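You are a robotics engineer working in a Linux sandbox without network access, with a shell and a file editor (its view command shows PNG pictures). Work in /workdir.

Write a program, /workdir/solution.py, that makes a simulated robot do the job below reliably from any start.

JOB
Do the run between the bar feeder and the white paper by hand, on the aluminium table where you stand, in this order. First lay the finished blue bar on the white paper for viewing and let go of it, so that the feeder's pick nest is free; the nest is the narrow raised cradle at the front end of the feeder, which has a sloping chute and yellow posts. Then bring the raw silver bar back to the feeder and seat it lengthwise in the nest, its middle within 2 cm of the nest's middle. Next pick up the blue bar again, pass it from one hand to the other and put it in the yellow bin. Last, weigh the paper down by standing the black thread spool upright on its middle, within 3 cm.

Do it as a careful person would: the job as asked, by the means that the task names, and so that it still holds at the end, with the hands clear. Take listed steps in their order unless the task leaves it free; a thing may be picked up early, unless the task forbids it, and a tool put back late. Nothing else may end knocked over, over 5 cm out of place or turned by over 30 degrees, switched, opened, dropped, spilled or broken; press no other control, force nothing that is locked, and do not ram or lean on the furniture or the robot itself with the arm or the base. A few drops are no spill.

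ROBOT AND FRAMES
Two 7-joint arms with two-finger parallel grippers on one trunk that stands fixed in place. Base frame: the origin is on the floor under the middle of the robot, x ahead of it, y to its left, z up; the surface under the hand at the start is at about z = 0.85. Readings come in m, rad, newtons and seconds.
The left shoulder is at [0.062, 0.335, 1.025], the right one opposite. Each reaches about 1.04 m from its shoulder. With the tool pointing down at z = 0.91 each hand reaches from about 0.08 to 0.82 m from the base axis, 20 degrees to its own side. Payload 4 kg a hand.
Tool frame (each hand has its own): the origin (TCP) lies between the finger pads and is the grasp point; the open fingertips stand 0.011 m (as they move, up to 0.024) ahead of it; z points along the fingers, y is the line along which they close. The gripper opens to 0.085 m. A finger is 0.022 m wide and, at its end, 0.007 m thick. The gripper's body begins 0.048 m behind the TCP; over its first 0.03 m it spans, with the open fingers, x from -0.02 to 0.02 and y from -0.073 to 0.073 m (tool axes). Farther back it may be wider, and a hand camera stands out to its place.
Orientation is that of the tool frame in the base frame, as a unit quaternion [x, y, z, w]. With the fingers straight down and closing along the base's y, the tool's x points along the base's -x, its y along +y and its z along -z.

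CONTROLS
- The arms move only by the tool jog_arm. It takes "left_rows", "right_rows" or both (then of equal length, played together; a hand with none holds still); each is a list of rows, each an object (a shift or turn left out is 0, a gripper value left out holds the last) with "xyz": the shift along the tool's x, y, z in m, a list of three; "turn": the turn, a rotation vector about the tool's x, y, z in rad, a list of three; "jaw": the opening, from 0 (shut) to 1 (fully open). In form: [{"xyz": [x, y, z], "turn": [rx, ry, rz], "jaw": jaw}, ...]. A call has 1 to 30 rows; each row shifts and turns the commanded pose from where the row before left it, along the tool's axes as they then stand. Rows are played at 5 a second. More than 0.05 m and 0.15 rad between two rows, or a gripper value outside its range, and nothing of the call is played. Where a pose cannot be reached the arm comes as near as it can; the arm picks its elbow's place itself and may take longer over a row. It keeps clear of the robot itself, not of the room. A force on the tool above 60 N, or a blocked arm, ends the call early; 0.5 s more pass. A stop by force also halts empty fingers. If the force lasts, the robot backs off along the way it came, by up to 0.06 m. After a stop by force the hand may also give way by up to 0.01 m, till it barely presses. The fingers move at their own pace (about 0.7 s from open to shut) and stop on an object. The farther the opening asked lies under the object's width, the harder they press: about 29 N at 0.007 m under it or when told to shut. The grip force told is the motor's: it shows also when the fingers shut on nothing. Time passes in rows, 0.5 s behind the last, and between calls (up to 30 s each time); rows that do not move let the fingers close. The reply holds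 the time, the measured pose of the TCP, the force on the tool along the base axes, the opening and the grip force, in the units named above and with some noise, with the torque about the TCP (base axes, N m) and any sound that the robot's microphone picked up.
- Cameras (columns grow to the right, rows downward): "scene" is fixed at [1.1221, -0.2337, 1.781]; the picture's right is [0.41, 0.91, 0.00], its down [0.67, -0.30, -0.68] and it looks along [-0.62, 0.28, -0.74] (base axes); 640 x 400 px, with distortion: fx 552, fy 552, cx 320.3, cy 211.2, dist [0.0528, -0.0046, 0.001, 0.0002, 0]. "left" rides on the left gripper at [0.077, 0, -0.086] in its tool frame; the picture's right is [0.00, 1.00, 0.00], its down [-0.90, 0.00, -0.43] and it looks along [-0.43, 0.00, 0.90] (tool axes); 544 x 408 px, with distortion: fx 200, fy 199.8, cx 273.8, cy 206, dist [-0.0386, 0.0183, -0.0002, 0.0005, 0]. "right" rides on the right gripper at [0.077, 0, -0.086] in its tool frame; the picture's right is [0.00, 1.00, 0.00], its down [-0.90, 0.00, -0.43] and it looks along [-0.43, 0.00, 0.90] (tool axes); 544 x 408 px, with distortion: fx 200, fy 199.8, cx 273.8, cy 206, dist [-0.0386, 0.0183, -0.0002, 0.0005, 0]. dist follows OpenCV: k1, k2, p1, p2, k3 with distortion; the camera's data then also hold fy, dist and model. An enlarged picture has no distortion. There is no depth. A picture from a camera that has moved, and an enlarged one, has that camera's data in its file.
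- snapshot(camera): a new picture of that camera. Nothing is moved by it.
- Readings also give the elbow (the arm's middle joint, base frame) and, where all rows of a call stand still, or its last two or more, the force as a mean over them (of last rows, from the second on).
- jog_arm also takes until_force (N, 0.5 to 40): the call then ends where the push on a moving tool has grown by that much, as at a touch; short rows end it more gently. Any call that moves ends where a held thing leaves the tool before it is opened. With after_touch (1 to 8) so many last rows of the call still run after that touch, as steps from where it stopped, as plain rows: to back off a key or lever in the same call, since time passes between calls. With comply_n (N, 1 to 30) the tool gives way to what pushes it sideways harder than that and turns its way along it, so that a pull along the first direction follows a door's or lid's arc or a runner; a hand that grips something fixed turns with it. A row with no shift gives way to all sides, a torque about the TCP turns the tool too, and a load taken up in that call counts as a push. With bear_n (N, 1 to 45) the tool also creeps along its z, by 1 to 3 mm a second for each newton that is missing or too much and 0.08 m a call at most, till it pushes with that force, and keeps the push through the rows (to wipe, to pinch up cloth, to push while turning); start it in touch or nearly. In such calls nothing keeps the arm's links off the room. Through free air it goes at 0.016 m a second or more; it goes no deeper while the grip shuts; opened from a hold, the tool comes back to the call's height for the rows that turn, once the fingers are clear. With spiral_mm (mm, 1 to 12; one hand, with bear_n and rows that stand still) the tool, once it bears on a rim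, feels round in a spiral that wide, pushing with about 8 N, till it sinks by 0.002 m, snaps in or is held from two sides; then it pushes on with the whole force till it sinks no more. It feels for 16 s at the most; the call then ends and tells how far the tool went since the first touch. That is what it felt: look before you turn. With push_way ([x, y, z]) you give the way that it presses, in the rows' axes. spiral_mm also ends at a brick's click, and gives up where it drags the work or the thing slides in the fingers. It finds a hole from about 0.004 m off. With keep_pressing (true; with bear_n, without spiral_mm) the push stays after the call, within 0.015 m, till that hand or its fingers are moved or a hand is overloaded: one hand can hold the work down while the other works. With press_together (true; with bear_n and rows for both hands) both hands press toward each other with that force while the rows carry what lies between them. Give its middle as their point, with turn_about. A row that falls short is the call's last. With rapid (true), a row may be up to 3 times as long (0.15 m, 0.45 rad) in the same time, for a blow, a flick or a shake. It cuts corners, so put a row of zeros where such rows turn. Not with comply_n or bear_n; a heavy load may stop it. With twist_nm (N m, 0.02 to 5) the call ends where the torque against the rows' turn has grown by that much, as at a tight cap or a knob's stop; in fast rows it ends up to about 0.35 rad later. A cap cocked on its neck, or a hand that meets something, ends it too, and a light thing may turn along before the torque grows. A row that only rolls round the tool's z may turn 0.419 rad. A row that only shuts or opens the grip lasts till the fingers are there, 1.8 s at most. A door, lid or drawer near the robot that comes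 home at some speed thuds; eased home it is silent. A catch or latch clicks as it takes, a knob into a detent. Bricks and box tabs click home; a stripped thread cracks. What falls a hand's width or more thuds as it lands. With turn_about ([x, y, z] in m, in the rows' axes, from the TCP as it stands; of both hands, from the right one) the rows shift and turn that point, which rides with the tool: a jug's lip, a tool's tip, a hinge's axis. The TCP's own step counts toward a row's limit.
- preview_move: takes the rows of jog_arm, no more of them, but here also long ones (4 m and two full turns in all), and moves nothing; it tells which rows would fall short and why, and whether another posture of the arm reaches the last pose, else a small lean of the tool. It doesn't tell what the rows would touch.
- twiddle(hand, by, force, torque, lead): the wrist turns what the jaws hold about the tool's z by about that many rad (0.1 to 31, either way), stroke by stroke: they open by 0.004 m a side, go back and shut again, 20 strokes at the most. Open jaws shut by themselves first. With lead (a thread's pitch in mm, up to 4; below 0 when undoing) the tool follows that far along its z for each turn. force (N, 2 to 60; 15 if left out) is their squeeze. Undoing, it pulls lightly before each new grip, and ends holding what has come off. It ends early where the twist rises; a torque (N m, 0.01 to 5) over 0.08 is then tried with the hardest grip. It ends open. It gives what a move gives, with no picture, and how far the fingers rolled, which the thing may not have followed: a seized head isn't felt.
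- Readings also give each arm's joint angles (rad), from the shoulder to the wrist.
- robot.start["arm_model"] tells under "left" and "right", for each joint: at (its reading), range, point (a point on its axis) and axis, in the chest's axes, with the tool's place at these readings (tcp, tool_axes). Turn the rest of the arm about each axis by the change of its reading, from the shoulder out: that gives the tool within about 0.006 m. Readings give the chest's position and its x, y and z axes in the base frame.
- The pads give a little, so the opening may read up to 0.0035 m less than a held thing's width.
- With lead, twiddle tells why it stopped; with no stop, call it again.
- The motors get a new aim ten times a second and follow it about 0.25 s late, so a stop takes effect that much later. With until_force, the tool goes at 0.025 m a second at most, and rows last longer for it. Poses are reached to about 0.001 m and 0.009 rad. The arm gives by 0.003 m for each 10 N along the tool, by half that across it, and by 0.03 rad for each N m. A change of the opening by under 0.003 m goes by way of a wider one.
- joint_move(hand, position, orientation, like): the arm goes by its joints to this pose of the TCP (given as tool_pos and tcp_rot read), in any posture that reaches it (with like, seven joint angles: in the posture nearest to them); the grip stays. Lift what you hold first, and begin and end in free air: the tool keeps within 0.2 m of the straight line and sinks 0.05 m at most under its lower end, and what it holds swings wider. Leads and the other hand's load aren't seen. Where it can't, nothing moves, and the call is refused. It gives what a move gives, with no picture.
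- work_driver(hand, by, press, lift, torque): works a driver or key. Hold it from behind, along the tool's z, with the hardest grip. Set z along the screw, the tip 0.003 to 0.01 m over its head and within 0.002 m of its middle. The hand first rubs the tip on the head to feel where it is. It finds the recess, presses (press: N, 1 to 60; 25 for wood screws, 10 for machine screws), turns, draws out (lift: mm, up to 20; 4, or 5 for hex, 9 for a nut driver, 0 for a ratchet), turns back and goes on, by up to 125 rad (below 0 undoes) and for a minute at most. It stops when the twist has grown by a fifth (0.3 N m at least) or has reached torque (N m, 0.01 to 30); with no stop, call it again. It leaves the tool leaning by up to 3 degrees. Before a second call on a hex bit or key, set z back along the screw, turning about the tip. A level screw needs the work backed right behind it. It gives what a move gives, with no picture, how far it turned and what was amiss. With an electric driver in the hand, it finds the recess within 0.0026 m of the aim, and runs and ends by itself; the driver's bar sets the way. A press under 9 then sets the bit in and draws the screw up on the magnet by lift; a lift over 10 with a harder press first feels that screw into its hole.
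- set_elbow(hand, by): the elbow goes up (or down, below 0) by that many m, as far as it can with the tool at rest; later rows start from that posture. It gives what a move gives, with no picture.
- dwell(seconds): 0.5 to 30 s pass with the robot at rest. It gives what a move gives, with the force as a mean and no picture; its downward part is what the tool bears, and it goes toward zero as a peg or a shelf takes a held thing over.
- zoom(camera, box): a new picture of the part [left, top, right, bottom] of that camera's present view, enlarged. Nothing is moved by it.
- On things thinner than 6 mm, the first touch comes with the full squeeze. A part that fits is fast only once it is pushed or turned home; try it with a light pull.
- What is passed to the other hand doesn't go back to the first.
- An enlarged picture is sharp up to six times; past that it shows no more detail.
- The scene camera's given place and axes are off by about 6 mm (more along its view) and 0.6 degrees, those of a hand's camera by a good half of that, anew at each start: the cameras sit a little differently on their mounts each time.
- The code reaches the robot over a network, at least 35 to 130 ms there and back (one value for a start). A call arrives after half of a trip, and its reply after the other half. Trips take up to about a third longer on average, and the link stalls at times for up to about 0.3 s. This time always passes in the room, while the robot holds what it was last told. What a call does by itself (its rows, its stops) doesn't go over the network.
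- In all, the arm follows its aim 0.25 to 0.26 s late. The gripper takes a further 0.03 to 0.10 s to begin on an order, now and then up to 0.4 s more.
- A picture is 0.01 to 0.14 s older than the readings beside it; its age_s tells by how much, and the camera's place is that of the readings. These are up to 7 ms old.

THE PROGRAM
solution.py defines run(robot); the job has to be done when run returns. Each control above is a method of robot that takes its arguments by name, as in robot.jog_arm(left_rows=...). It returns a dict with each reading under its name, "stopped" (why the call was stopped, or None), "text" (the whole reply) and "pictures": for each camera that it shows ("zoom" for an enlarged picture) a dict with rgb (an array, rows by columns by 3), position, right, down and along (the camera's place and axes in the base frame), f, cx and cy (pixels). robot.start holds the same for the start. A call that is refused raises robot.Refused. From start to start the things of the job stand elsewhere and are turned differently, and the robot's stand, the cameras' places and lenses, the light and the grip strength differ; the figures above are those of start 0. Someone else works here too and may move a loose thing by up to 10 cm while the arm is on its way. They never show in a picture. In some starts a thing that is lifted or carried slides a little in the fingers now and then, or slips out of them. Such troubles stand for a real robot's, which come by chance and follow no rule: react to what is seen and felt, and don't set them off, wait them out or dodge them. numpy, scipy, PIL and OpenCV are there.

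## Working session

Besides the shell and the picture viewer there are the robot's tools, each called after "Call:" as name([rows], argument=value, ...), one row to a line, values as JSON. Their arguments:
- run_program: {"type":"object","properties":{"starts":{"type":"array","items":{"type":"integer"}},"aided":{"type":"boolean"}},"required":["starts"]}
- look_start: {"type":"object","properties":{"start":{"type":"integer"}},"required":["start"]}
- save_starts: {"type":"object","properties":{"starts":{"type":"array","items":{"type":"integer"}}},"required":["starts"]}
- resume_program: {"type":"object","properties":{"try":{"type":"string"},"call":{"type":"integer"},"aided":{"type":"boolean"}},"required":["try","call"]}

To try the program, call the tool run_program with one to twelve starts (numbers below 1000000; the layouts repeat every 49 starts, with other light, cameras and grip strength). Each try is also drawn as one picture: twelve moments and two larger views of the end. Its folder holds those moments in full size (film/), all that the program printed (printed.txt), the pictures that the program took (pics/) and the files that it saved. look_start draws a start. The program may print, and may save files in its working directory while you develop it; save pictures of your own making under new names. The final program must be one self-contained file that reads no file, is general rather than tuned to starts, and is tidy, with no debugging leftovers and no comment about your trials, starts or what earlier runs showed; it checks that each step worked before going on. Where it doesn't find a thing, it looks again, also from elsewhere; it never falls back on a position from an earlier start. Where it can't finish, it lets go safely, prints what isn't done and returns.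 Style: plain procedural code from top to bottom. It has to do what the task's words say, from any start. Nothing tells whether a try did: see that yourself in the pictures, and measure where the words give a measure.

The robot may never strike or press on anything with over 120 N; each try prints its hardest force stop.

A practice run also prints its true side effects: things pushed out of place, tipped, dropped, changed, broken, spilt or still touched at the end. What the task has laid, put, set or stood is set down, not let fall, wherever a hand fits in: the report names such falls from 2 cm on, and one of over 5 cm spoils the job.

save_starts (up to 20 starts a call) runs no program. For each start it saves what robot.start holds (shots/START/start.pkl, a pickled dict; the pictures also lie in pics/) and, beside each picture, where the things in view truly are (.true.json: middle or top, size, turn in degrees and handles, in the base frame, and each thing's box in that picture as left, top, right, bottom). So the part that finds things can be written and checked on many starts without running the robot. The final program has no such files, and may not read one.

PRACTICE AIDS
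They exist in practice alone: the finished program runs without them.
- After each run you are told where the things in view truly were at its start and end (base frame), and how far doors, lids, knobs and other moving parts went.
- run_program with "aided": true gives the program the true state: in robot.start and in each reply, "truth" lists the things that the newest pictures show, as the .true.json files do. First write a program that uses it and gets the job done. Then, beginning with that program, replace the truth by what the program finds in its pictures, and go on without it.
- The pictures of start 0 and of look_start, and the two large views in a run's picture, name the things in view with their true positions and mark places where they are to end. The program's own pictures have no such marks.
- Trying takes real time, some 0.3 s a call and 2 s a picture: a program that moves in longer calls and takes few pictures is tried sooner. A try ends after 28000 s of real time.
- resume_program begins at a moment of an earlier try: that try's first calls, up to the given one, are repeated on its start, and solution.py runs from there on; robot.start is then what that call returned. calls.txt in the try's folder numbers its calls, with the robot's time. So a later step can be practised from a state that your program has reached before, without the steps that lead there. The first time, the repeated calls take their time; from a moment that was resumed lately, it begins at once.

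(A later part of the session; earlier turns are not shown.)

```bash
cd /workdir && cat src/a_base.py
```

```text
"""Blue bar to the paper, raw bar into the nest, blue bar by handover to the bin, spool on the paper.

Poses are 4 x 4 matrices in the base frame. Shapes are written in millimetres and used in metres.
A solid is (pose, half sizes, corner radius); the hand is a set of balls.
"""
import heapq
import itertools

import cv2
import numpy as np
from scipy.optimize import least_squares
from scipy.spatial.transform import Rotation

MM = 0.001
TABLE = 0.85
UP = np.array([0.0, 0.0, 1.0])
DOWN = np.diag([1.0, -1.0, -1.0])
FULL_OPENING = 0.085
PINCH = np.array([0.0, 0.0, 0.014])  # where the fingertips hold a bar, in the tool frame
WRIST_BACK, UPPER_ARM, FOREARM, ARM_RADIUS = 0.3095, 0.4208, 0.3143, 0.07
FULL_SPAN = 0.724  # from shoulder to wrist; any more and the elbow may lock straight
OTHER = {"left": "right", "right": "left"}
SHOULDER = {"left": np.array([0.062, 0.335, 1.025]), "right": np.array([0.062, -0.335, 1.025])}

BARS = ("blue bar", "raw bar")
BAR, CHAMFER = np.array([52.5, 12.5, 12.5]) * MM, 1.7 * MM
PAPER = np.array([108.0, 139.7, 0.0]) * MM
SPOOL_RADIUS = {"black spool": 35.5 * MM, "white spool": 28.5 * MM}
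SPOOL_HEIGHT = 90 * MM
BIN_FLOOR, OVER_BIN = 4 * MM, 136 * MM
NEST_HEIGHT = 76 * MM
NEST_SLOPE = np.radians(38)

# For each thing to be carried: its width, the openings to take and to leave it with, and how far the empty hand
# and the loaded hand draw away from where it rests.
WIDTH = {"blue bar": 0.025, "raw bar": 0.025, "black spool": 0.071}
OPENINGS = {"blue bar": (0.033, 0.041, 0.052), "raw bar": (0.033, 0.041, 0.052), "black spool": (FULL_OPENING,)}
RELEASE = {"blue bar": 0.04, "raw bar": 0.04, "black spool": FULL_OPENING}
HOVER = {"blue bar": 0.05, "raw bar": 0.05, "black spool": 0.075}
LIFT = {"blue bar": 0.045, "raw bar": 0.045, "black spool": 0.056}

# Feeder parts as (x0, x1, y0, y1, z0, z1) from the middle of a seated bar; x runs along the nest.
FEEDER_LEVEL = {
    "end stop": (-65, -54.5, -19.5, 16, -76, 24.5),
    "beam": (-65, 195, -25, 22, -76, -35),
    "web": (-54, 195, -8, 18, -35, -20),
    "near rail": (35, 51, 22, 228, -76, -58),
    "far rail": (185, 201, 22, 228, -76, -58),
    "near strut": (43, 53, 133, 149, -58, 112),
    "near post": (37, 47, 196, 216, -58, 125),
    "far post": (189, 199, 196, 216, -58, 125),
    "near post head": (37, 47, 188, 226, 125, 184),
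    "far post head": (189, 199, 188, 226, 125, 184),
    "cover": (196, 480, -25, 44, -76, 40.5),
    "room wall": (-1500, 900, 311, 1500, -900, 900),
    "side desk": (-300, 900, -1500, -940, -900, 400),
}
FEEDER_HULL = (-80, 480, -55, 240, -76, 130)
TABLE_TOP = (-450, 500, -890, 311, -76, 400)
# The same for the parts that follow the slope: y runs up the chute, z stands out of it.
FEEDER_SLOPED = {
    "floor": (-54, 195, -17.7, 12.7, -19, -12.7),
    "flap": (-54, -19.4, 13, 33, -17, -12.9),
    "near lip": (-54, -19.4, -17.6, -12.6, -12.7, 3.6),
    "far lip": (17, 180, -17.6, -12.6, -12.7, 3.6),
    "ram": (180, 196, -12, 12, -12, 11),
    "chute": (53.5, 182.5, 13, 252, -19, -12.7),
    "near chute wall": (53.5, 63, 16, 252, -12.7, 10.8),
    "far chute wall": (173, 182.5, 16, 252, -12.7, 10.8),
    "near sensor": (-41.5, -31.5, -39, -17.6, -7.5, 2.5),
    "far sensor": (132, 142, -39, -17.6, -7.5, 2.5),
}
# The bin, from the middle of its base; its low front is at +x.
BIN_PARTS = {
    "back": (-117.5, -110, -75, 75, 0, 125),
    "back lip": (-117.5, -101, -75, 75, 105, 125),
    "front": (109, 116, -75, 75, 0, 80),
    "one corner": (112, 117.5, 61, 75, 0, 125),
    "other corner": (112, 117.5, -75, -61, 0, 125),
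    "one side": (-117.5, 117.5, 71, 75, 0, 125),
    "other side": (-117.5, 117.5, -75, -71, 0, 125),
    "one foot": (-117.5, 117.5, 68.5, 75, 0, 70),
    "other foot": (-117.5, 117.5, -75, -68.5, 0, 70),
}
# A hand as an obstacle to the other, in its tool frame.
HAND_PARTS = {
    "fingers": (-11.5, 11.5, -42, 42, -25, 24),
    "links": (-20, 20, -73, 73, -100, -18),
    "body": (-46, 46, -46, 46, -350, -55),
    "camera": (-56, 101, -48, 48, -165, -72),
}
PALM = (-19, 19, -40, 40, -100, -53)


class Trouble(Exception):
    """Something didn't go as planned; the step may be tried again."""


# ---------------------------------------------------------------- geometry

def make_pose(position=(0.0, 0.0, 0.0), rotation=None):
    position = np.asarray(position, float)
    rotation = np.eye(3) if rotation is None else rotation
    pose = np.zeros(np.broadcast_shapes(position.shape[:-1], rotation.shape[:-2]) + (4, 4))
    pose[..., :3, :3], pose[..., :3, 3], pose[..., 3, 3] = rotation, position, 1.0
    return pose


def turn(vector):
    return Rotation.from_rotvec(np.reshape(vector, (-1, 3))).as_matrix().reshape(np.shape(vector) + (3,))


def turn_vector(rotation):
    return Rotation.from_matrix(rotation).as_rotvec()


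def about(axis, angle):
    return turn(np.multiply.outer(angle, np.eye(3)["xyz".index(axis)]))


def unit(vector):
    return vector / np.maximum(np.linalg.norm(vector, axis=-1, keepdims=True), 1e-12)


def wrap(angle):
    return (angle + np.pi) % (2 * np.pi) - np.pi


def grid(*values):
    return [axis.ravel().astype(float) for axis in np.meshgrid(*values, indexing="ij")]


def flat_pose(x, y, z, yaw):
    return make_pose(np.stack(np.broadcast_arrays(x, y, z), -1), about("z", yaw))


def yaw_of(pose):
    return np.arctan2(pose[..., 1, 0], pose[..., 0, 0])


def shifted(pose, shift):
    pose = pose.copy()
    pose[..., :3, 3] += shift
    return pose


def apply(pose, points):
    return points @ np.swapaxes(pose[..., :3, :3], -1, -2) + pose[..., None, :3, 3]


def corners(half):
    return np.array(list(itertools.product((-1, 1), repeat=3))) * half


def ring(radius, height, count=24):
    angle = np.arange(count) * 2 * np.pi / count
    return np.column_stack([radius * np.cos(angle), radius * np.sin(angle), np.full(count, height)])


def part_solids(pose, parts):
    limits = [np.reshape(part, (3, 2)) * MM for part in parts]
    return [(pose @ make_pose(box.mean(1)), (box[:, 1] - box[:, 0]) / 2, 0.0) for box in limits]


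def seat_of(feeder):
    return feeder @ make_pose(rotation=about("x", NEST_SLOPE))


def resting_height(name):
    return SPOOL_HEIGHT / 2 if name in SPOOL_RADIUS else BAR[2]


def solids_of(name, pose):
    if name == "feeder":
        return part_solids(pose, FEEDER_LEVEL.values()) + part_solids(seat_of(pose), FEEDER_SLOPED.values())
    if name == "bin":
        return part_solids(pose, BIN_PARTS.values())
    if name in SPOOL_RADIUS:
        thread = (pose @ make_pose([0, 0, -5 * MM]), np.array([0, 0, SPOOL_HEIGHT / 2 - 5 * MM]), SPOOL_RADIUS[name])
        return [thread, (pose, np.array([0, 0, SPOOL_HEIGHT / 2]), 14 * MM)]
    return [] if name == "paper" else [(pose, BAR, 0.0)]


TABLE_SOLID = (make_pose([1.0, 0.0, TABLE - 0.5]), np.array([2.0, 2.0, 0.5]), 0.0)


def obstacles(world, without=None):
    """The solids of all that stands on the table."""
    return [solid for name, pose in world["things"].items() if name != without for solid in solids_of(name, pose)]


def over_table(world, points, margin):
    pose, half, _ = part_solids(world["things"]["feeder"], [TABLE_TOP])[0]
    return np.all(np.abs((points - pose[:3, 3]) @ pose[:3, :2]) < half[:2] - margin, -1)


def distance_to(solid, points):
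    """From each of a list of points to the solid; zero or less inside it."""
    pose, half, radius = solid
    local = pose[:3, :3].T.astype(np.float32) @ (points - pose[:3, 3].astype(np.float32)).T
    x, y, z = np.maximum(np.abs(local) - half[:, None].astype(np.float32), 0)
    return np.sqrt(np.maximum(np.sqrt(x * x + y * y) - radius, 0) ** 2 + z * z)


def clearance(poses, balls, solids):
    """The least gap, up to 40 mm, between the solids and the balls carried to each of a list of poses."""
    gap = np.full(len(poses), 40 * MM)
    for first in range(0, len(poses), 300):
        points = apply(poses[first:first + 300], balls[:, :3]).reshape(-1, 3).astype(np.float32)
        middle, spread = points.mean(0, keepdims=True), np.linalg.norm(points - points.mean(0), axis=1).max()
        for solid in solids:
            if distance_to(solid, middle)[0] < spread + 0.12:
                near = (distance_to(solid, points).reshape(-1, len(balls)) - balls[:, 3]).min(1)
                gap[first:first + 300] = np.minimum(gap[first:first + 300], near)
    return gap


def hidden(eye, points, solids, slack=1.5 * MM):
    """Which points have one of the solids between them and the eye."""
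    blocked = np.zeros(len(points), bool)
    length = np.linalg.norm(points - eye, axis=1)
    for pose, half, radius in solids:
        size = half + [0.9 * radius, 0.9 * radius, 0] - 0.2 * MM
        origin = (eye - pose[:3, 3]) @ pose[:3, :3]
        way = unit(points - eye) @ pose[:3, :3] + 1e-12
        first, second = (-size - origin) / way, (size - origin) / way
        enter, leave = np.minimum(first, second).max(1), np.maximum(first, second).min(1)
        blocked |= (enter < leave) & (enter > 0) & (enter < length - slack)
    return blocked


# ---------------------------------------------------------------- the hand and the arm

def fingertip(opening):
    """How far the fingertips stand ahead of the TCP; they swing on links 57.5 mm long."""
    return np.sqrt(0.0575 ** 2 - (opening / 2 - 0.0055) ** 2) - 0.033


def hand_balls(opening):
    """The hand as rows of (x, y, z, radius) in the tool frame."""
    inner, tip = opening / 2 / MM, fingertip(opening) / MM
    driver = np.interp(inner, [0, 21, 42.5], [-62, -71, -87])
    bones = [((-7.5, -2.5, 2.5, 7.5), (inner + 3.75, tip - 3.5), (inner + 3.75, tip - 34), 7, 3.75),
             ((-3.5, 3.5), (inner + 10, tip - 11), (inner + 10, tip - 40), 5, 4),
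             ((-6, 6), (inner + 23, tip - 50), (60, driver), 5, 8),
             ((-12.5, 0, 12.5), (inner + 7, tip - 47), (13, -74), 5, 7),
             ((-8, 8), (9, -57), (9, -57), 1, 12),
             ((0,), (19, -76), (19, -95), 2, 23)]
    balls = [(x, side * y, z, radius) for xs, first, last, count, radius in bones
             for x in xs for side in (-1, 1) for y, z in np.linspace(first, last, count)]
    balls += [(0, 0, z, 39) for z in (-120, -145, -170)] + [(0, 0, z, 48) for z in range(-200, -331, -32)]
    balls += [(80, 0, -95, 21), (55, 0, -112, 9), (-38, 0, -90, 18), (-38, 0, -106, 18)]
    balls += [(57, y, -147, 16) for y in (-32, -11, 11, 32)]
    return np.array(balls) * MM


def body_balls(name):
    """A bar or spool as balls in its own frame."""
    if name in SPOOL_RADIUS:
        points = np.vstack([ring(SPOOL_RADIUS[name] - 8 * MM, z * MM, 14) for z in (-37, -17, 3, 25)])
        return np.column_stack([points, np.full(len(points), 8 * MM)])
    x, y, z = grid(np.linspace(-47.5, 47.5, 12), (-7.5, 7.5), (-7.5, 7.5))
    return np.column_stack([x, y, z, np.full(len(x), 5)]) * MM


def swing_of(axis):
    """The shortest turn from straight down to this direction, as a rotation vector."""
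    return unit(np.cross(-UP, axis)) * np.arccos(np.clip(-axis[..., 2:], -1, 1))


def wrist_of(poses):
    return poses[..., :3, 3] - WRIST_BACK * poses[..., :3, 2]


def bearing_of(hand, poses):
    way = poses[..., :3, 3] - SHOULDER[hand]
    return np.arctan2(way[..., 1], way[..., 0])


def twist_of(hand, poses):
    """The tool's roll, zero with the camera turned away from the shoulder; the last joint ends near pi."""
    level = np.swapaxes(turn(swing_of(poses[..., :3, 2])), -1, -2) @ poses[..., :3, :3]
    return wrap(yaw_of(level) - bearing_of(hand, poses))


def upper_arm(way):
    """From the shoulder to the elbow at its highest, given the way from the shoulder to the wrist."""
    span = np.linalg.norm(way, axis=-1, keepdims=True)
    along = np.clip((span ** 2 + UPPER_ARM ** 2 - FOREARM ** 2) / (2 * span), 0, UPPER_ARM)
    return unit(way) * along + unit(UP - unit(way) * unit(way)[..., 2:]) * np.sqrt(UPPER_ARM ** 2 - along ** 2)


def strain(hand, poses):
    """Zero for easy poses, growing toward the arm's limits, infinite beyond them."""
    way = wrist_of(poses) - SHOULDER[hand]
    span, forearm, fingers = np.linalg.norm(way, axis=-1), unit(way - upper_arm(way)), poses[..., :3, 2]
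    bend = np.arccos(np.clip(np.sum(forearm * fingers, -1), -1, 1))
    fold = np.sum(np.cross(unit(np.cross(UP, way)), forearm) * fingers, -1)
    roll = np.arccos(np.clip(np.sum(unit(np.cross(fingers, forearm)) * poses[..., :3, 1], -1), -1, 1))
    load = np.stack([1 + (span - FULL_SPAN) / 0.038, (0.36 - span) / 0.07, (bend - 1.8) / 0.2,
                     (0.5 - fold) / 0.8, (np.abs(twist_of(hand, poses)) - 1.7) / 0.9,
                     (0.2 - wrist_of(poses)[..., 0]) / 0.1, (0.25 - np.hypot(way[..., 0], way[..., 1])) / 0.08,
                     (fingers[..., 2] + 0.6) / 0.4, (roll - 2.3) / 0.6 * (bend > 0.5)])
    return np.where(load.max(0) > 1, np.inf, np.sum(np.maximum(load, 0) ** 2, 0))


def awkwardness(world, hand, poses):
    """The strain, and more where even a raised elbow comes near the wall, or where the arm has failed to get to.

    An upper arm that leans back from the wrist may lean that far toward the wall on the way there.
    """
    costs, wrists = strain(hand, poses), wrist_of(poses)
    if "feeder" in world["things"]:
        wall = part_solids(world["things"]["feeder"], [FEEDER_LEVEL["room wall"]])[0]
        way = (wrists - SHOULDER[hand]).reshape(-1, 3)
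        arm = upper_arm(way)
        gap = distance_to(wall, SHOULDER[hand] + arm) + np.minimum(np.sum(arm[:, :2] * unit(way[:, :2]), 1), 0)
        costs += (np.maximum(ARM_RADIUS + 0.035 - gap.reshape(costs.shape), 0) / 0.025) ** 2
    return costs + sum(1.0 * (np.linalg.norm(wrists - wrist, axis=-1) < 0.06) for wrist in world["dead ends"])


def arm_at(world, hand, angles):
    """At these joint angles: a point on each joint's axis, these axes, and the tool's pose."""
    model = world["robot"].start["arm_model"][hand]
    points, axes = np.array(model["point"])[..., None], np.array(model["axis"])
    turns = turn(axes * (angles - model["at"])[:, None])
    links = [make_pose(world["reply"]["chest position"], np.transpose(world["reply"]["chest axes"]))]
    for joint in make_pose((points - turns @ points)[..., 0], turns):
        links.append(links[-1] @ joint)
    tool, links = links[-1] @ make_pose(model["tcp"], np.transpose(model["tool_axes"])), np.array(links[:-1])
    return (links[:, :3, :3] @ points)[..., 0] + links[:, :3, 3], (links[:, :3, :3] @ axes[..., None])[..., 0], tool


def arm_along(world, hand, path):
    """The joint angles and the links' gap to the room along the path; the arm goes with the least joint motion."""
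    angles, links = [np.array(world["reply"][hand + "_joint angles"])], []
    for pose in [*path, path[-1]]:
        points, axes, tool = arm_at(world, hand, angles[-1])
        rates = np.hstack([np.cross(axes, tool[:3, 3] - points), axes])
        error = np.r_[(pose - tool)[:3, 3], turn_vector(pose[:3, :3] @ tool[:3, :3].T)]
        angles.append(angles[-1] + rates @ np.linalg.solve(rates.T @ rates + 1e-4 * np.eye(6), error))
        links += [(points[1] + points[3]) / 2, points[3], (points[3] + points[5]) / 2]
    gaps = clearance(make_pose(links), np.array([[0, 0, 0, ARM_RADIUS]]), obstacles(world))
    return np.array(angles[:-1]), gaps.reshape(-1, 3).min(1)


def leaning_pose(position, lean, heading=0.0):
    """The tool pointing down, then leant outward along the heading, with the camera on top."""
    return make_pose(position, about("z", heading) @ about("y", -lean) @ DOWN)


def path_between(hand, first, last, step, step_turn):
    """Poses along a straight line, eased at both ends, that never roll the last joint through its end."""
    ends = np.array([first, last])
    swing = swing_of(ends[:, :3, 2])
    roll = twist_of(hand, ends) + bearing_of(hand, ends)
    size = max(np.linalg.norm(last[:3, 3] - first[:3, 3]) / step,
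               (np.linalg.norm(swing[1] - swing[0]) + abs(roll[1] - roll[0])) / step_turn)
    pace = np.r_[0.4, np.ones(int(size)), 0.4] if size > 0.8 else np.ones(1)
    share = np.cumsum(pace) / pace.sum()
    rotation = turn(swing[0] + np.outer(share, swing[1] - swing[0])) @ about("z", roll[0] + share * (roll[1] - roll[0]))
    return make_pose(first[:3, 3] + np.outer(share, last[:3, 3] - first[:3, 3]), rotation @ DOWN)


def path_through(hand, poses, step, step_turn):
    """Poses along the lines from each pose to the next, drawn in where they would stretch the arm too far."""
    legs = [(first, last) for first, last in zip(poses, poses[1:]) if not np.allclose(first, last)] or [poses[-2:]]
    path = np.concatenate([path_between(hand, first, last, step, step_turn) for first, last in legs])
    way = wrist_of(path) - SHOULDER[hand]
    return shifted(path, unit(way) * np.minimum(FULL_SPAN + MM - np.linalg.norm(way, axis=1, keepdims=True), 0))


def tool_pose(world, hand):
    reply = world["reply"]
    return make_pose(reply[hand + "_tool_pos"], Rotation.from_quat(reply[hand + "_tcp_rot"]).as_matrix())


def opening_of(world, hand):
    return float(np.clip(world["reply"][hand + "_opening"], 0, FULL_OPENING))


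def held_pose(world, hand):
    return tool_pose(world, hand) @ np.linalg.inv(world["held"][hand][1])


def load_balls(world, hand):
    """The hand with what it holds."""
    balls = hand_balls(opening_of(world, hand))
    if hand in world["held"]:
        name, grip = world["held"][hand]
        body = body_balls(name)
        balls = np.vstack([balls, np.column_stack([apply(np.linalg.inv(grip), body[:, :3]), body[:, 3]])])
    return balls


# ---------------------------------------------------------------- pictures

def camera_pose(world, camera):
    if camera in SHOULDER:
        return tool_pose(world, camera) @ world["mount"][camera]
    picture = world["robot"].start["pictures"][camera]
    axes = np.column_stack([picture["right"], picture["down"], picture["along"]])
    return make_pose(picture["position"], Rotation.from_matrix(axes).as_matrix())


def project(view, points):
    local = (points - view["pose"][:3, 3]) @ view["pose"][:3, :3]
    return local[..., :2] / np.maximum(local[..., 2:], 1e-3) * view["f"] + view["centre"]


def rays(view, pixels):
    flat = (np.asarray(pixels, float) - view["centre"]) / view["f"]
    return unit(np.concatenate([flat, np.ones_like(flat[..., :1])], -1) @ view["pose"][:3, :3].T)


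def make_view(world, camera, picture):
    """A picture without distortion, with the camera's pose and a mask of what the hands leave free."""
    rgb = np.ascontiguousarray(picture["rgb"], np.uint8)
    height, width = rgb.shape[:2]
    free = np.ones((height, width), np.uint8)
    if picture.get("dist") is not None:
        lens = np.array([[picture["f"], 0, picture["cx"]], [0, picture["fy"], picture["cy"]], [0, 0, 1]], float)
        ideal = lens.copy()
        ideal[1, 1] = picture["f"]
        maps = cv2.initUndistortRectifyMap(lens, np.array(picture["dist"], float), None, ideal, (width, height),
                                           cv2.CV_32FC1)
        rgb = cv2.remap(rgb, *maps, cv2.INTER_CUBIC, borderMode=cv2.BORDER_REPLICATE)
        free = cv2.remap(free, *maps, cv2.INTER_NEAREST)
    view = {"camera": camera, "rgb": rgb, "f": float(picture["f"]), "centre": np.array([picture["cx"], picture["cy"]]),
            "pose": camera_pose(world, camera), "maps": {}}
    pixels = np.stack(np.meshgrid(np.arange(1.5, width, 4), np.arange(1.5, height, 4)), -1)
    way = rays(view, pixels).astype(np.float32)
    for hand in SHOULDER:
        balls = load_balls(world, hand)
        offset = apply(tool_pose(world, hand), balls[:, :3]) - view["pose"][:3, 3]
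        span, radius = np.linalg.norm(offset, axis=1), balls[:, 3] + 2 * MM
        keep = (span > radius + 0.01) & ((hand != camera) | (balls[:, 2] > -0.08))
        covered = (way @ unit(offset[keep]).T.astype(np.float32) > np.sqrt(1 - (radius / span)[keep] ** 2)).any(-1)
        free[cv2.resize(covered.astype(np.uint8), (width, height), interpolation=cv2.INTER_NEAREST) > 0] = 0
    view["free"] = cv2.erode(free, np.ones((5, 5), np.uint8), borderValue=0)
    return view


def wide_view(world, camera):
    return make_view(world, camera, world["robot"].snapshot(camera=camera)["pictures"][camera])


def close_view(world, hand, point, radius):
    """An enlarged picture of the ball of this radius round the point."""
    lens = world["robot"].start["pictures"][hand]
    height, width = lens["rgb"].shape[:2]
    camera = {"pose": camera_pose(world, hand), "f": lens["f"], "centre": np.array([lens["cx"], lens["cy"]])}
    half = lens["f"] * radius / np.linalg.norm(point - camera["pose"][:3, 3])
    half = np.clip(half, height / 12, height / 2) * np.array([width / height, 1])
    middle = np.clip(project(camera, point), half, np.array([width, height]) - half)
    box = [int(round(value)) for value in (*(middle - half), *(middle + half))]
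    return make_view(world, hand, world["robot"].zoom(camera=hand, box=box)["pictures"]["zoom"])


def new_world(robot):
    """What is known: readings, things' poses, which were measured or missed, grips, spots used, places not reached."""
    mount = make_pose([0.077, 0.0, -0.086], about("y", np.radians(-25.5)) @ about("z", np.pi / 2))
    return {"robot": robot, "reply": robot.start, "mount": {hand: mount for hand in SHOULDER},
            "things": {}, "measured": set(), "missed": set(), "held": {}, "spots": [], "dead ends": [], "passed": False}
```

```bash
cd /workdir && cat src/c_plan.py | head -260
```

```text
# ---------------------------------------------------------------- planning

def tightness(gap):
    """The cost of coming this near to something."""
    cost = 3 * np.maximum(1 - gap / (10 * MM), 0) ** 2 + np.maximum(3.5 - gap / MM, 0) ** 2
    return np.where(gap < 0.5 * MM, np.inf, cost)


def hand_cost(poses, opening, solids):
    """The same for the hand at these poses; its fingertips may come close to the table."""
    balls = hand_balls(opening)
    return tightness(np.minimum(clearance(poses, balls, solids), 5 * clearance(poses, balls, [TABLE_SOLID]) - 7 * MM))


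def cheapest(costs, further, batch=600):
    """Yields (total, index) for the possible options, best first; the further cost is worked out only as needed."""
    order, waiting = np.argsort(costs)[:min(np.isfinite(costs).sum(), 120000)], []
    for first in range(0, len(order), batch):
        some = order[first:first + batch]
        while waiting and waiting[0][0] <= costs[some[0]]:
            yield heapq.heappop(waiting)
        for option in zip(costs[some] + further(some), some):
            if np.isfinite(option[0]):
                heapq.heappush(waiting, option)
    yield from sorted(waiting)


def grips_of(name):
    """Ways to hold the thing from above, as tool poses in its frame, and their costs."""
    if name in SPOOL_RADIUS:
        pitch, height, back = grid(np.radians(np.arange(-75, 76, 7.5)), np.arange(0, 25, 6) * MM, [0, 5 * MM, 10 * MM])
        along, costs = 0 * pitch, (back / 0.012) ** 2 + ((height - 0.01) / 0.025) ** 2
    else:
        pitch, along, lift = grid(np.radians(np.arange(-60, 31, 7.5)), np.arange(-40, 41, 8) * MM,
                                  np.arange(0, 9, 2) * MM)
        height = lift + (10 * np.cos(pitch) + 11 * np.abs(np.sin(pitch)) - 8) * MM
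        back, costs = np.full(len(pitch), PINCH[2]), (along / 0.04) ** 2 + (lift / 0.006) ** 2
    grips = make_pose(np.column_stack([along, 0 * along, height]), about("y", pitch) @ DOWN)
    return grips @ make_pose(np.outer(-back, UP)), costs + 0.5 * pitch ** 2 + np.maximum(pitch, 0)


def faces_of(name, pose, slanted=False):
    """The poses in which the thing looks the same, and their costs; or poses a little off these, for tight spots."""
    if name in SPOOL_RADIUS:
        return pose @ make_pose(rotation=about("z", np.radians(np.arange(0, 360, 15)))), np.zeros(24)
    rolls = [side * roll for side in (-1, 1) for roll in (6, 11, 15, 18, 21)] if slanted else [0]
    quarter, roll, aside, flip = grid(range(4), np.radians(rolls), (0, 4, 8, 11) if slanted else [0], (0, np.pi))
    off = make_pose(np.outer(-np.sign(roll) * aside * MM, [0, 1, 0]), about("x", roll) @ about("z", flip))
    return pose @ make_pose(rotation=about("x", quarter * np.pi / 2)) @ off, 4 * np.abs(roll) + aside / 30


def clear_spots(world, hand, name):
    """Poses on the bare table from which the thing can be taken again with any grip, and their costs."""
    picker, solids = "right" if name == "blue bar" and world["passed"] else "left", obstacles(world, name)
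    points = np.column_stack(grid(np.arange(0.35, 0.85, 0.04), np.arange(-0.26, 0.3, 0.04), resting_height(name)))
    points += TABLE * UP
    room = np.min([distance_to(solid, points) for solid in solids + [(world["things"]["paper"], PAPER, 0.0)]], 0)
    costs = 3 * np.linalg.norm(points - tool_pose(world, hand)[:3, 3], axis=1) + 20 * np.maximum(0.14 - room, 0)
    costs += sum(3.0 * (np.linalg.norm(points - used, axis=1) < 0.08) for used in world["spots"])
    bearings = bearing_of(picker, make_pose(points))
    for lean in np.radians([25, 45]):
        poses = leaning_pose(points + 0.02 * UP, lean, bearings)
        gaps = clearance(poses, hand_balls(FULL_OPENING), solids)
        costs += np.minimum(strain(picker, poses) + tightness(gaps / 3), 5)
    usable = (room > 0.07) & over_table(world, points, 0.08)
    drop, yaw = grid((0, 5 * MM, 12 * MM), np.radians(np.arange(0, 360, 30)))
    goals = make_pose(points, about("z", bearings))[usable, None] @ flat_pose(0.0, 0.0, drop, yaw)
    return goals.reshape(-1, 4, 4), np.ravel(costs[usable, None] + 600 * drop + 2 * np.abs(np.sin(yaw)))


def goals_for(world, hand, name, place):
    """Poses in which the thing may be left at this place, and their costs; a held bar may also come one end first."""
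    things, solids, height = world["things"], obstacles(world, name), resting_height(name)
    tilts = np.array([0, -0.1, 0.1, -0.2, 0.2] if place in ("bin", "nest") and hand in world["held"] else [0])
    if place == "nest":
        along, flip, tilt = grid(np.array([3, 7, 11]) * MM, (0, np.pi), tilts / 4)
        goals = flat_pose(along, 1.6 * MM, BAR[0] * np.abs(tilt), flip) @ make_pose(rotation=about("y", tilt))
        return seat_of(things["feeder"]) @ goals, (along / 0.012) ** 2 + (tilt / 0.06) ** 2
    if place == "clear spot":
        return clear_spots(world, hand, name)
    if place == "bin":
        spread, height = (np.arange(-60, 61, 15) * MM, np.arange(-36, 37, 6) * MM), height + BIN_FLOOR
    else:
        spread = ([0], [0]) if name in SPOOL_RADIUS else ([-0.03, 0, 0.03], [-0.05, 0, 0.05])
    x, y, yaw, tilt = grid(*spread, np.radians(np.arange(0, 360, 10)), tilts)
    goals = things[place] @ flat_pose(x, y, height + BAR[0] * np.abs(tilt), yaw) @ make_pose(rotation=about("y", tilt))
    costs = (x ** 2 + y ** 2) / 0.01 + 15 * np.abs(tilt)
    costs += tightness(clearance(goals, body_balls(name), solids) - 2 * MM)
    return goals[np.isfinite(costs)], costs[np.isfinite(costs)]


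def placings(world, hand, name, place, grips, grip_costs):
    """Yields (cost, the grip's index, goal) wherever the hand can let go with one of these grips, best first."""
    goals, goal_costs = goals_for(world, hand, name, place)
    usable, solids = np.flatnonzero(np.isfinite(grip_costs)), obstacles(world, name)

    def further(some):
        poses = goals[some % len(goals)] @ grips[usable[some // len(goals)]]
        raised = shifted(poses, (OVER_BIN if place == "bin" else LIFT[name]) * UP)
        return hand_cost(poses, RELEASE[name], solids) + np.minimum(awkwardness(world, hand, raised), 2)

    if len(usable) and len(goals):
        costs = np.ravel([grip_costs[index] + goal_costs + strain(hand, goals @ grips[index]) for index in usable])
        for cost, index in cheapest(costs, further):
            yield cost, usable[index // len(goals)], goals[index % len(goals)]


def ways_out(world, hand, name, thing, grip, opening, place=None):
    """The best straight shifts from this grip into the open, for the empty hand and with the load; or None.

    A load comes square onto the place where it is set down; only into the bin it may come aslant.
    """
    solids, pose, shifts = obstacles(world, name), thing @ grip, []
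    depth = OVER_BIN if place == "bin" else 0.0
    ways = unit(np.vstack([thing[:3, 2], UP, -pose[:3, 2], ring(1.0, 2.5, 8), ring(1.0, 1.0, 12), ring(1.0, 0.4, 12)]))
    for loaded, length in ((False, max(HOVER[name], depth)), (True, max(LIFT[name], depth))):
        steps = make_pose(ways[:, None] * np.linspace(0, length, 14)[:, None]).reshape(-1, 4, 4)
        if loaded:
            body = clearance(steps @ thing, body_balls(name), solids + [TABLE_SOLID])
            body += -2 * MM if place == "bin" else 3 * MM - min(body[0], 0)
            cost = hand_cost(steps @ pose, WIDTH[name], solids) + tightness(body)
        else:
            cost = hand_cost(steps @ pose, opening, solids + solids_of(name, thing))
        cost = (cost + strain(hand, steps @ pose) / 4).reshape(len(ways), -1).mean(1)
        cost += 0.5 * (1 - ways[:, 2])
        cost[1:] += np.inf if loaded and place not in (None, "bin") else 0.3
        if not np.isfinite(cost.min()):
            return None
        shifts.append(length * ways[np.argmin(cost)])
    return shifts


def workable_placing(world, hand, name, place, grips, grip_costs, accept=lambda index: True):
    """The best placing whose grip is accepted and that has ways in and out, as (cost, index, goal, shifts); or None."""
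    chances = {}
    for cost, index, goal in placings(world, hand, name, place, grips, grip_costs):
        if index not in chances:
            chances[index] = max(12, 80 // len(grips)) if accept(index) else 0
        if chances[index]:
            chances[index] -= 1
            shifts = ways_out(world, hand, name, goal, grips[index], RELEASE[name], place)
            if shifts:
                return cost, index, goal, shifts
        if len(chances) > 60:
            break
    return None


def plan_pick(world, hand, name, place, slanted=False):
    """A pick from which the place can be reached, as (cost, tool pose, grip, opening, ways out); or None."""
    grips, grip_costs = grips_of(name)
    if place == "other hand":
        grip_costs = grip_costs + ((apply(grips, PINCH[None])[:, 0, 0] + 0.036) / 0.008) ** 2
    faces, face_costs = faces_of(name, world["things"][name], slanted)
    poses = faces[:, None] @ grips
    reach = face_costs[:, None] + grip_costs + awkwardness(world, hand, poses)
    reach[np.isfinite(reach)] += hand_cost(poses[np.isfinite(reach)], WIDTH[name], obstacles(world, name)) / 2
    costs, usable = np.full((len(OPENINGS[name]),) + reach.shape, np.inf), np.isfinite(reach)
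    for index, opening in enumerate(OPENINGS[name]):
        costs[index][usable] = reach[usable] + hand_cost(poses[usable], opening, obstacles(world))
    picks = {}

    def accept(index):
        opening, face = np.unravel_index(np.argmin(costs[..., index]), costs.shape[:2])
        opening, thing = OPENINGS[name][opening], world["things"][name]
        shifts = ways_out(world, hand, name, thing, np.linalg.inv(thing) @ poses[face, index], opening)
        picks[index] = poses[face, index], grips[index], opening, shifts
        return shifts is not None

    place = "paper" if place == "other hand" else place
    placing = workable_placing(world, hand, name, place, grips, costs.min((0, 1)), accept)
    return placing and (placing[0], *picks[placing[1]])


def plan_handover(world, giver, taker, place):
    """The giver's pose and the bar's face and grip for the taker, such that the place can then be reached; or None."""
    name, held = world["held"][giver]
    grips, grip_costs = grips_of(name)
    faces, _ = faces_of(name, np.eye(4))
    takes = (np.linalg.inv(held) @ faces[:, None] @ grips).reshape(-1, 4, 4)
    solids = part_solids(np.eye(4), HAND_PARTS.values()) + solids_of(name, np.linalg.inv(held))
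    balls = hand_balls(OPENINGS[name][-1])
    gaps = [clearance(takes @ make_pose(-back * UP), balls, solids) for back in (0, 0.03, 0.06)]
    costs = np.tile(grip_costs, len(faces)) + tightness(np.min(gaps, 0) - 2 * MM)

    side = np.sign(SHOULDER[giver][1])
    lean, heading, twist = np.radians(grid((15, 30, 45), (0, 30, 60, 90, 120), np.arange(-135, 136, 15)))
    stands = leaning_pose([0.55, 0.0, TABLE + 0.15], lean, -side * heading) @ make_pose(rotation=about("z", twist))
    ease, turned = strain(giver, stands) + 0.3 * lean ** 2, np.zeros(len(takes), int)
    for index in np.flatnonzero(np.isfinite(costs)):
        poses = stands @ takes[index]
        apart = side * (wrist_of(stands) - wrist_of(poses))[:, 1]
        meeting = ease + strain(taker, poses) + 1 + poses[:, 2, 2] + (np.maximum(0.35 - apart, 0) / 0.1) ** 2
        costs[index], turned[index] = costs[index] + meeting.min(), np.argmin(meeting)
    costs = costs.reshape(len(faces), len(grips))
    placing = workable_placing(world, taker, name, place, grips, costs.min(0))
    if not placing:
        return None

    face, room = np.argmin(costs[:, placing[1]]), obstacles(world) + [TABLE_SOLID]
    index = face * len(grips) + placing[1]
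    x, y, z = grid(np.arange(0.45, 0.66, 0.05), np.arange(-0.1, 0.16, 0.05), np.arange(0.09, 0.25, 0.03))
    poses = make_pose(np.column_stack([x, side * y, TABLE + z]), stands[turned[index], :3, :3])
    totals = 4 * z + np.hypot(x - 0.55, y) + tightness(clearance(poses, load_balls(world, giver), room) / 4)
    for back in (0, 0.07):
        meets = poses @ takes[index] @ make_pose(-back * UP)
        totals += strain(taker, meets) + strain(giver, poses @ make_pose(-back * UP))
        totals += tightness(clearance(meets, hand_balls(FULL_OPENING), room) / 4)
    return (poses[np.argmin(totals)], faces[face], grips[placing[1]]) if np.isfinite(totals.min()) else None


def surroundings(world, hand):
    """All that this hand must keep clear of: the table, what stands on it, the other hand and its load."""
    other = OTHER[hand]
    solids = [TABLE_SOLID] + obstacles(world) + part_solids(tool_pose(world, other), HAND_PARTS.values())
    if other in world["held"]:
        solids += solids_of(world["held"][other][0], held_pose(world, other))
    return solids


def arm_cost(world, hand, path):
    """The cost of the arm's links coming near the room, its joints near their ends, and its upper arm twisting."""
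    angles, gaps = arm_along(world, hand, path)
    low, high = np.transpose(world["robot"].start["arm_model"][hand]["range"])
    cramp = np.clip(1 - np.minimum(angles - low, high - angles) / 0.1, 0, 3)
    return 0.1 * np.sum(np.minimum(1 - gaps / 0.04, 1) ** 2) + 0.03 * np.sum(cramp ** 2) + angles[-1, 2] ** 4


def routes_between(hand, start, goal):
    """Yields lists of routes to try: first straight or over a height, then with ends that lead off sideways."""
    routes = [[goal]]
    for level, back in itertools.product(TABLE + np.array([0.08, 0.12, 0.17, 0.23, 0.3]), (0.0, 0.8)):
        first, last = (shifted(pose, max(level - pose[2, 3], 0) * (UP - back * pose[:3, 2] * [1, 1, 0]))
                       for pose in (start, goal))
        middle = leaning_pose([0.58, 0.6 * SHOULDER[hand][1], level], 0.3)
        routes += [[first, goal], [last, goal], [first, last, goal], [first, middle, last, goal]]
        routes += [[first, goal @ make_pose(-0.08 * UP), goal], [start @ make_pose(-0.08 * UP), last, goal]]
    yield routes
    ways = np.vstack([0.15 * UP, ring(0.1, 0.06, 8)])
    for between in ([], [middle]):
        yield [[shifted(start, away), *between, shifted(goal, toward), goal] for away in ways for toward in ways]


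def plan_route(world, hand, goal):
    """The corners of a short way to the pose that keeps clear of the surroundings."""
    start, balls, solids = tool_pose(world, hand), load_balls(world, hand), surroundings(world, hand)
    at_start, at_goal = clearance(np.array([start, goal]), balls, solids)
    least = min(3 * MM, at_start - MM, max(at_goal - MM, 0))

    def effort(path):
        cost = 0.01 * len(path) + 0.03 * np.minimum(awkwardness(world, hand, path), 10).sum()
        if hand in world["held"]:
            cost += 4 * path[:, 2, 3].max() + 0.1 * np.sum(~over_table(world, path[:, :3, 3], 0.06))
        return cost

    def hazard(path):
        gap = clearance(path, balls, solids)
        if gap.min() < least:
```

```bash
cd /workdir && cat dev/sheet.py; python3 dev/sheet.py runs/033_start139/pics 1 42 5 380; sed -n 260,330p src/c_plan.py; grep -n "^def " src/b_fit.py
```

```text
import sys,glob;sys.path.insert(0,'/workdir/dev')
from montage import mont
import cv2
d,a,b,cols,w=sys.argv[1],int(sys.argv[2]),int(sys.argv[3]),int(sys.argv[4]),int(sys.argv[5])
fs=sorted(glob.glob(d+'/*.png'),key=lambda f:int(f.split('/')[-1].split('_')[0]))
fs=[f for f in fs if a<=int(f.split('/')[-1].split('_')[0])<=b]
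cv2.imwrite('/workdir/dev/v.png',mont([cv2.resize(cv2.imread(f),(w,w*3//4),interpolation=cv2.INTER_AREA) for f in fs],cols,1.0,[f.split('/')[-1][:-4] for f in fs]))
print(len(fs))
18
        if gap.min() < least:
            return np.inf
        return 0.1 * np.sum(np.maximum(1 - gap / 0.035, 0) ** 2) + arm_cost(world, hand, path)

    for routes in routes_between(hand, start, goal):
        paths = [path_through(hand, [start] + route, 0.015, 0.06) for route in routes]
        for _, best in cheapest(np.array([effort(path) for path in paths]), lambda some: hazard(paths[some[0]]), 1):
            return routes[best]
    world["dead ends"].append(wrist_of(goal))
    raise Trouble(f"there is no clear way for the {hand} hand")


def plan_look(world, hand, point, way, distance):
    """A safe pose from which the hand's camera sees the point clear of the fingers, about along this way; or None."""
    sights = unit(unit(np.array(way, float)) + np.vstack([np.zeros(3), *(ring(r, 0.0, 6) for r in (0.22, 0.45, 0.8))]))
    solids = surroundings(world, hand)
    blocked = np.array([hidden(point - distance * sight, point[None], solids, slack=0.04)[0] for sight in sights])
    angles = np.radians(np.arange(0, 61, 10)), np.radians(np.arange(-90, 91, 30)), np.radians([-50, -25, 0, 25, 50])
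    sight, farther, lean, heading, twist = grid(range(len(sights)), (1.0, 1.2, 1.45, 1.8), *angles)
    sight = sight.astype(int)
    poses = leaning_pose(np.zeros(3), lean, bearing_of(hand, make_pose(point)) + heading)
    poses = poses @ make_pose(rotation=about("z", twist))
    cameras = poses @ world["mount"][hand]
    poses[:, :3, 3] = point - (distance * farther)[:, None] * sights[sight] - cameras[:, :3, 3]
    aim = cameras[:, :3, :3] @ unit(np.array([0, -0.5 if hand in world["held"] else -0.38, 1]))
    off_aim = np.linalg.norm(aim - sights[sight], axis=1)
    costs = np.where(off_aim < 0.35, 8 * off_aim ** 2, np.inf) + awkwardness(world, hand, poses) + 2 * (farther - 1)
    costs += 12 * np.sum((sights[sight] - sights[0]) ** 2, 1) + 5 * blocked[sight]
    costs += 0.15 * np.linalg.norm(poses[:, :3, :3] - tool_pose(world, hand)[:3, :3], axis=(1, 2))
    balls = load_balls(world, hand)
    for _, best in cheapest(costs, lambda some: tightness(clearance(poses[some], balls, solids) / 2 - 10 * MM)):
        return poses[best]
    return None
5:def colour_mask(view, colour):
19:def edge_field(rgb, free):
30:def edge_map(view, blur):
38:def read_map(view, image, points):
45:def share_of(views, colour, points):
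51:def box_edges(half, centre=np.eye(4)):
56:def edge_samples(segments, spacing):
66:def loop_edges(points):
70:def rectangle(half_x, half_y, height):
80:def outline_of(name):
95:def edge_score(views, outline, pose, solids, trials, blur=0.0):
113:def fit_edges(views, outline, pose, solids_at, doubt, rounds=14):
132:def fit_thing(world, name, views, starts, doubt, screens=()):
142:def in_plane(shift, yaw):
146:def unmasked(view):
150:def mount_error(views, mount):
168:def silhouette(view, colour, point, radius, solids):
190:def hull_gaps(blobs, points):
199:def fit_hull(blobs, points, starts, freedoms, grain=1.0):
214:def crossing_of(blobs, height):
224:def blobs_in(views, colour, point, radius, solids=()):
228:def upright_bar(pose):
234:def lies_flat(pose):
238:def laid_flat(pose):
242:def measure_blue_bar(world, views, guess):
261:def has_room(world, name, pose):
266:def measure_raw_bar(world, views, guess):
272:def creased_paper(view, guess):
287:def paper_fits(world, pose):
293:def measure_paper(world, views, guess):
303:def measure_bin(world, views, guess):
315:def standing_spool(views, name, guess):
327:def red_width(view, pose):
335:def lying_spool(world, views, guess):
357:def measure_spool(world, views, guess):
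362:def measure(world, name, views, guess):
371:def measure_in_hand(world, hand, view):
387:def peaks_of(scores, points, apart, count):
396:def colour_peaks(views, colour, size, heights, count):
407:def rectangle_peaks(views, half, height, solids, count):
443:def feeder_guesses(world, views):
460:def raw_bar_guesses(world, views):
472:def hand_views(views):
476:def guesses(world, name, views, standing=False):
```

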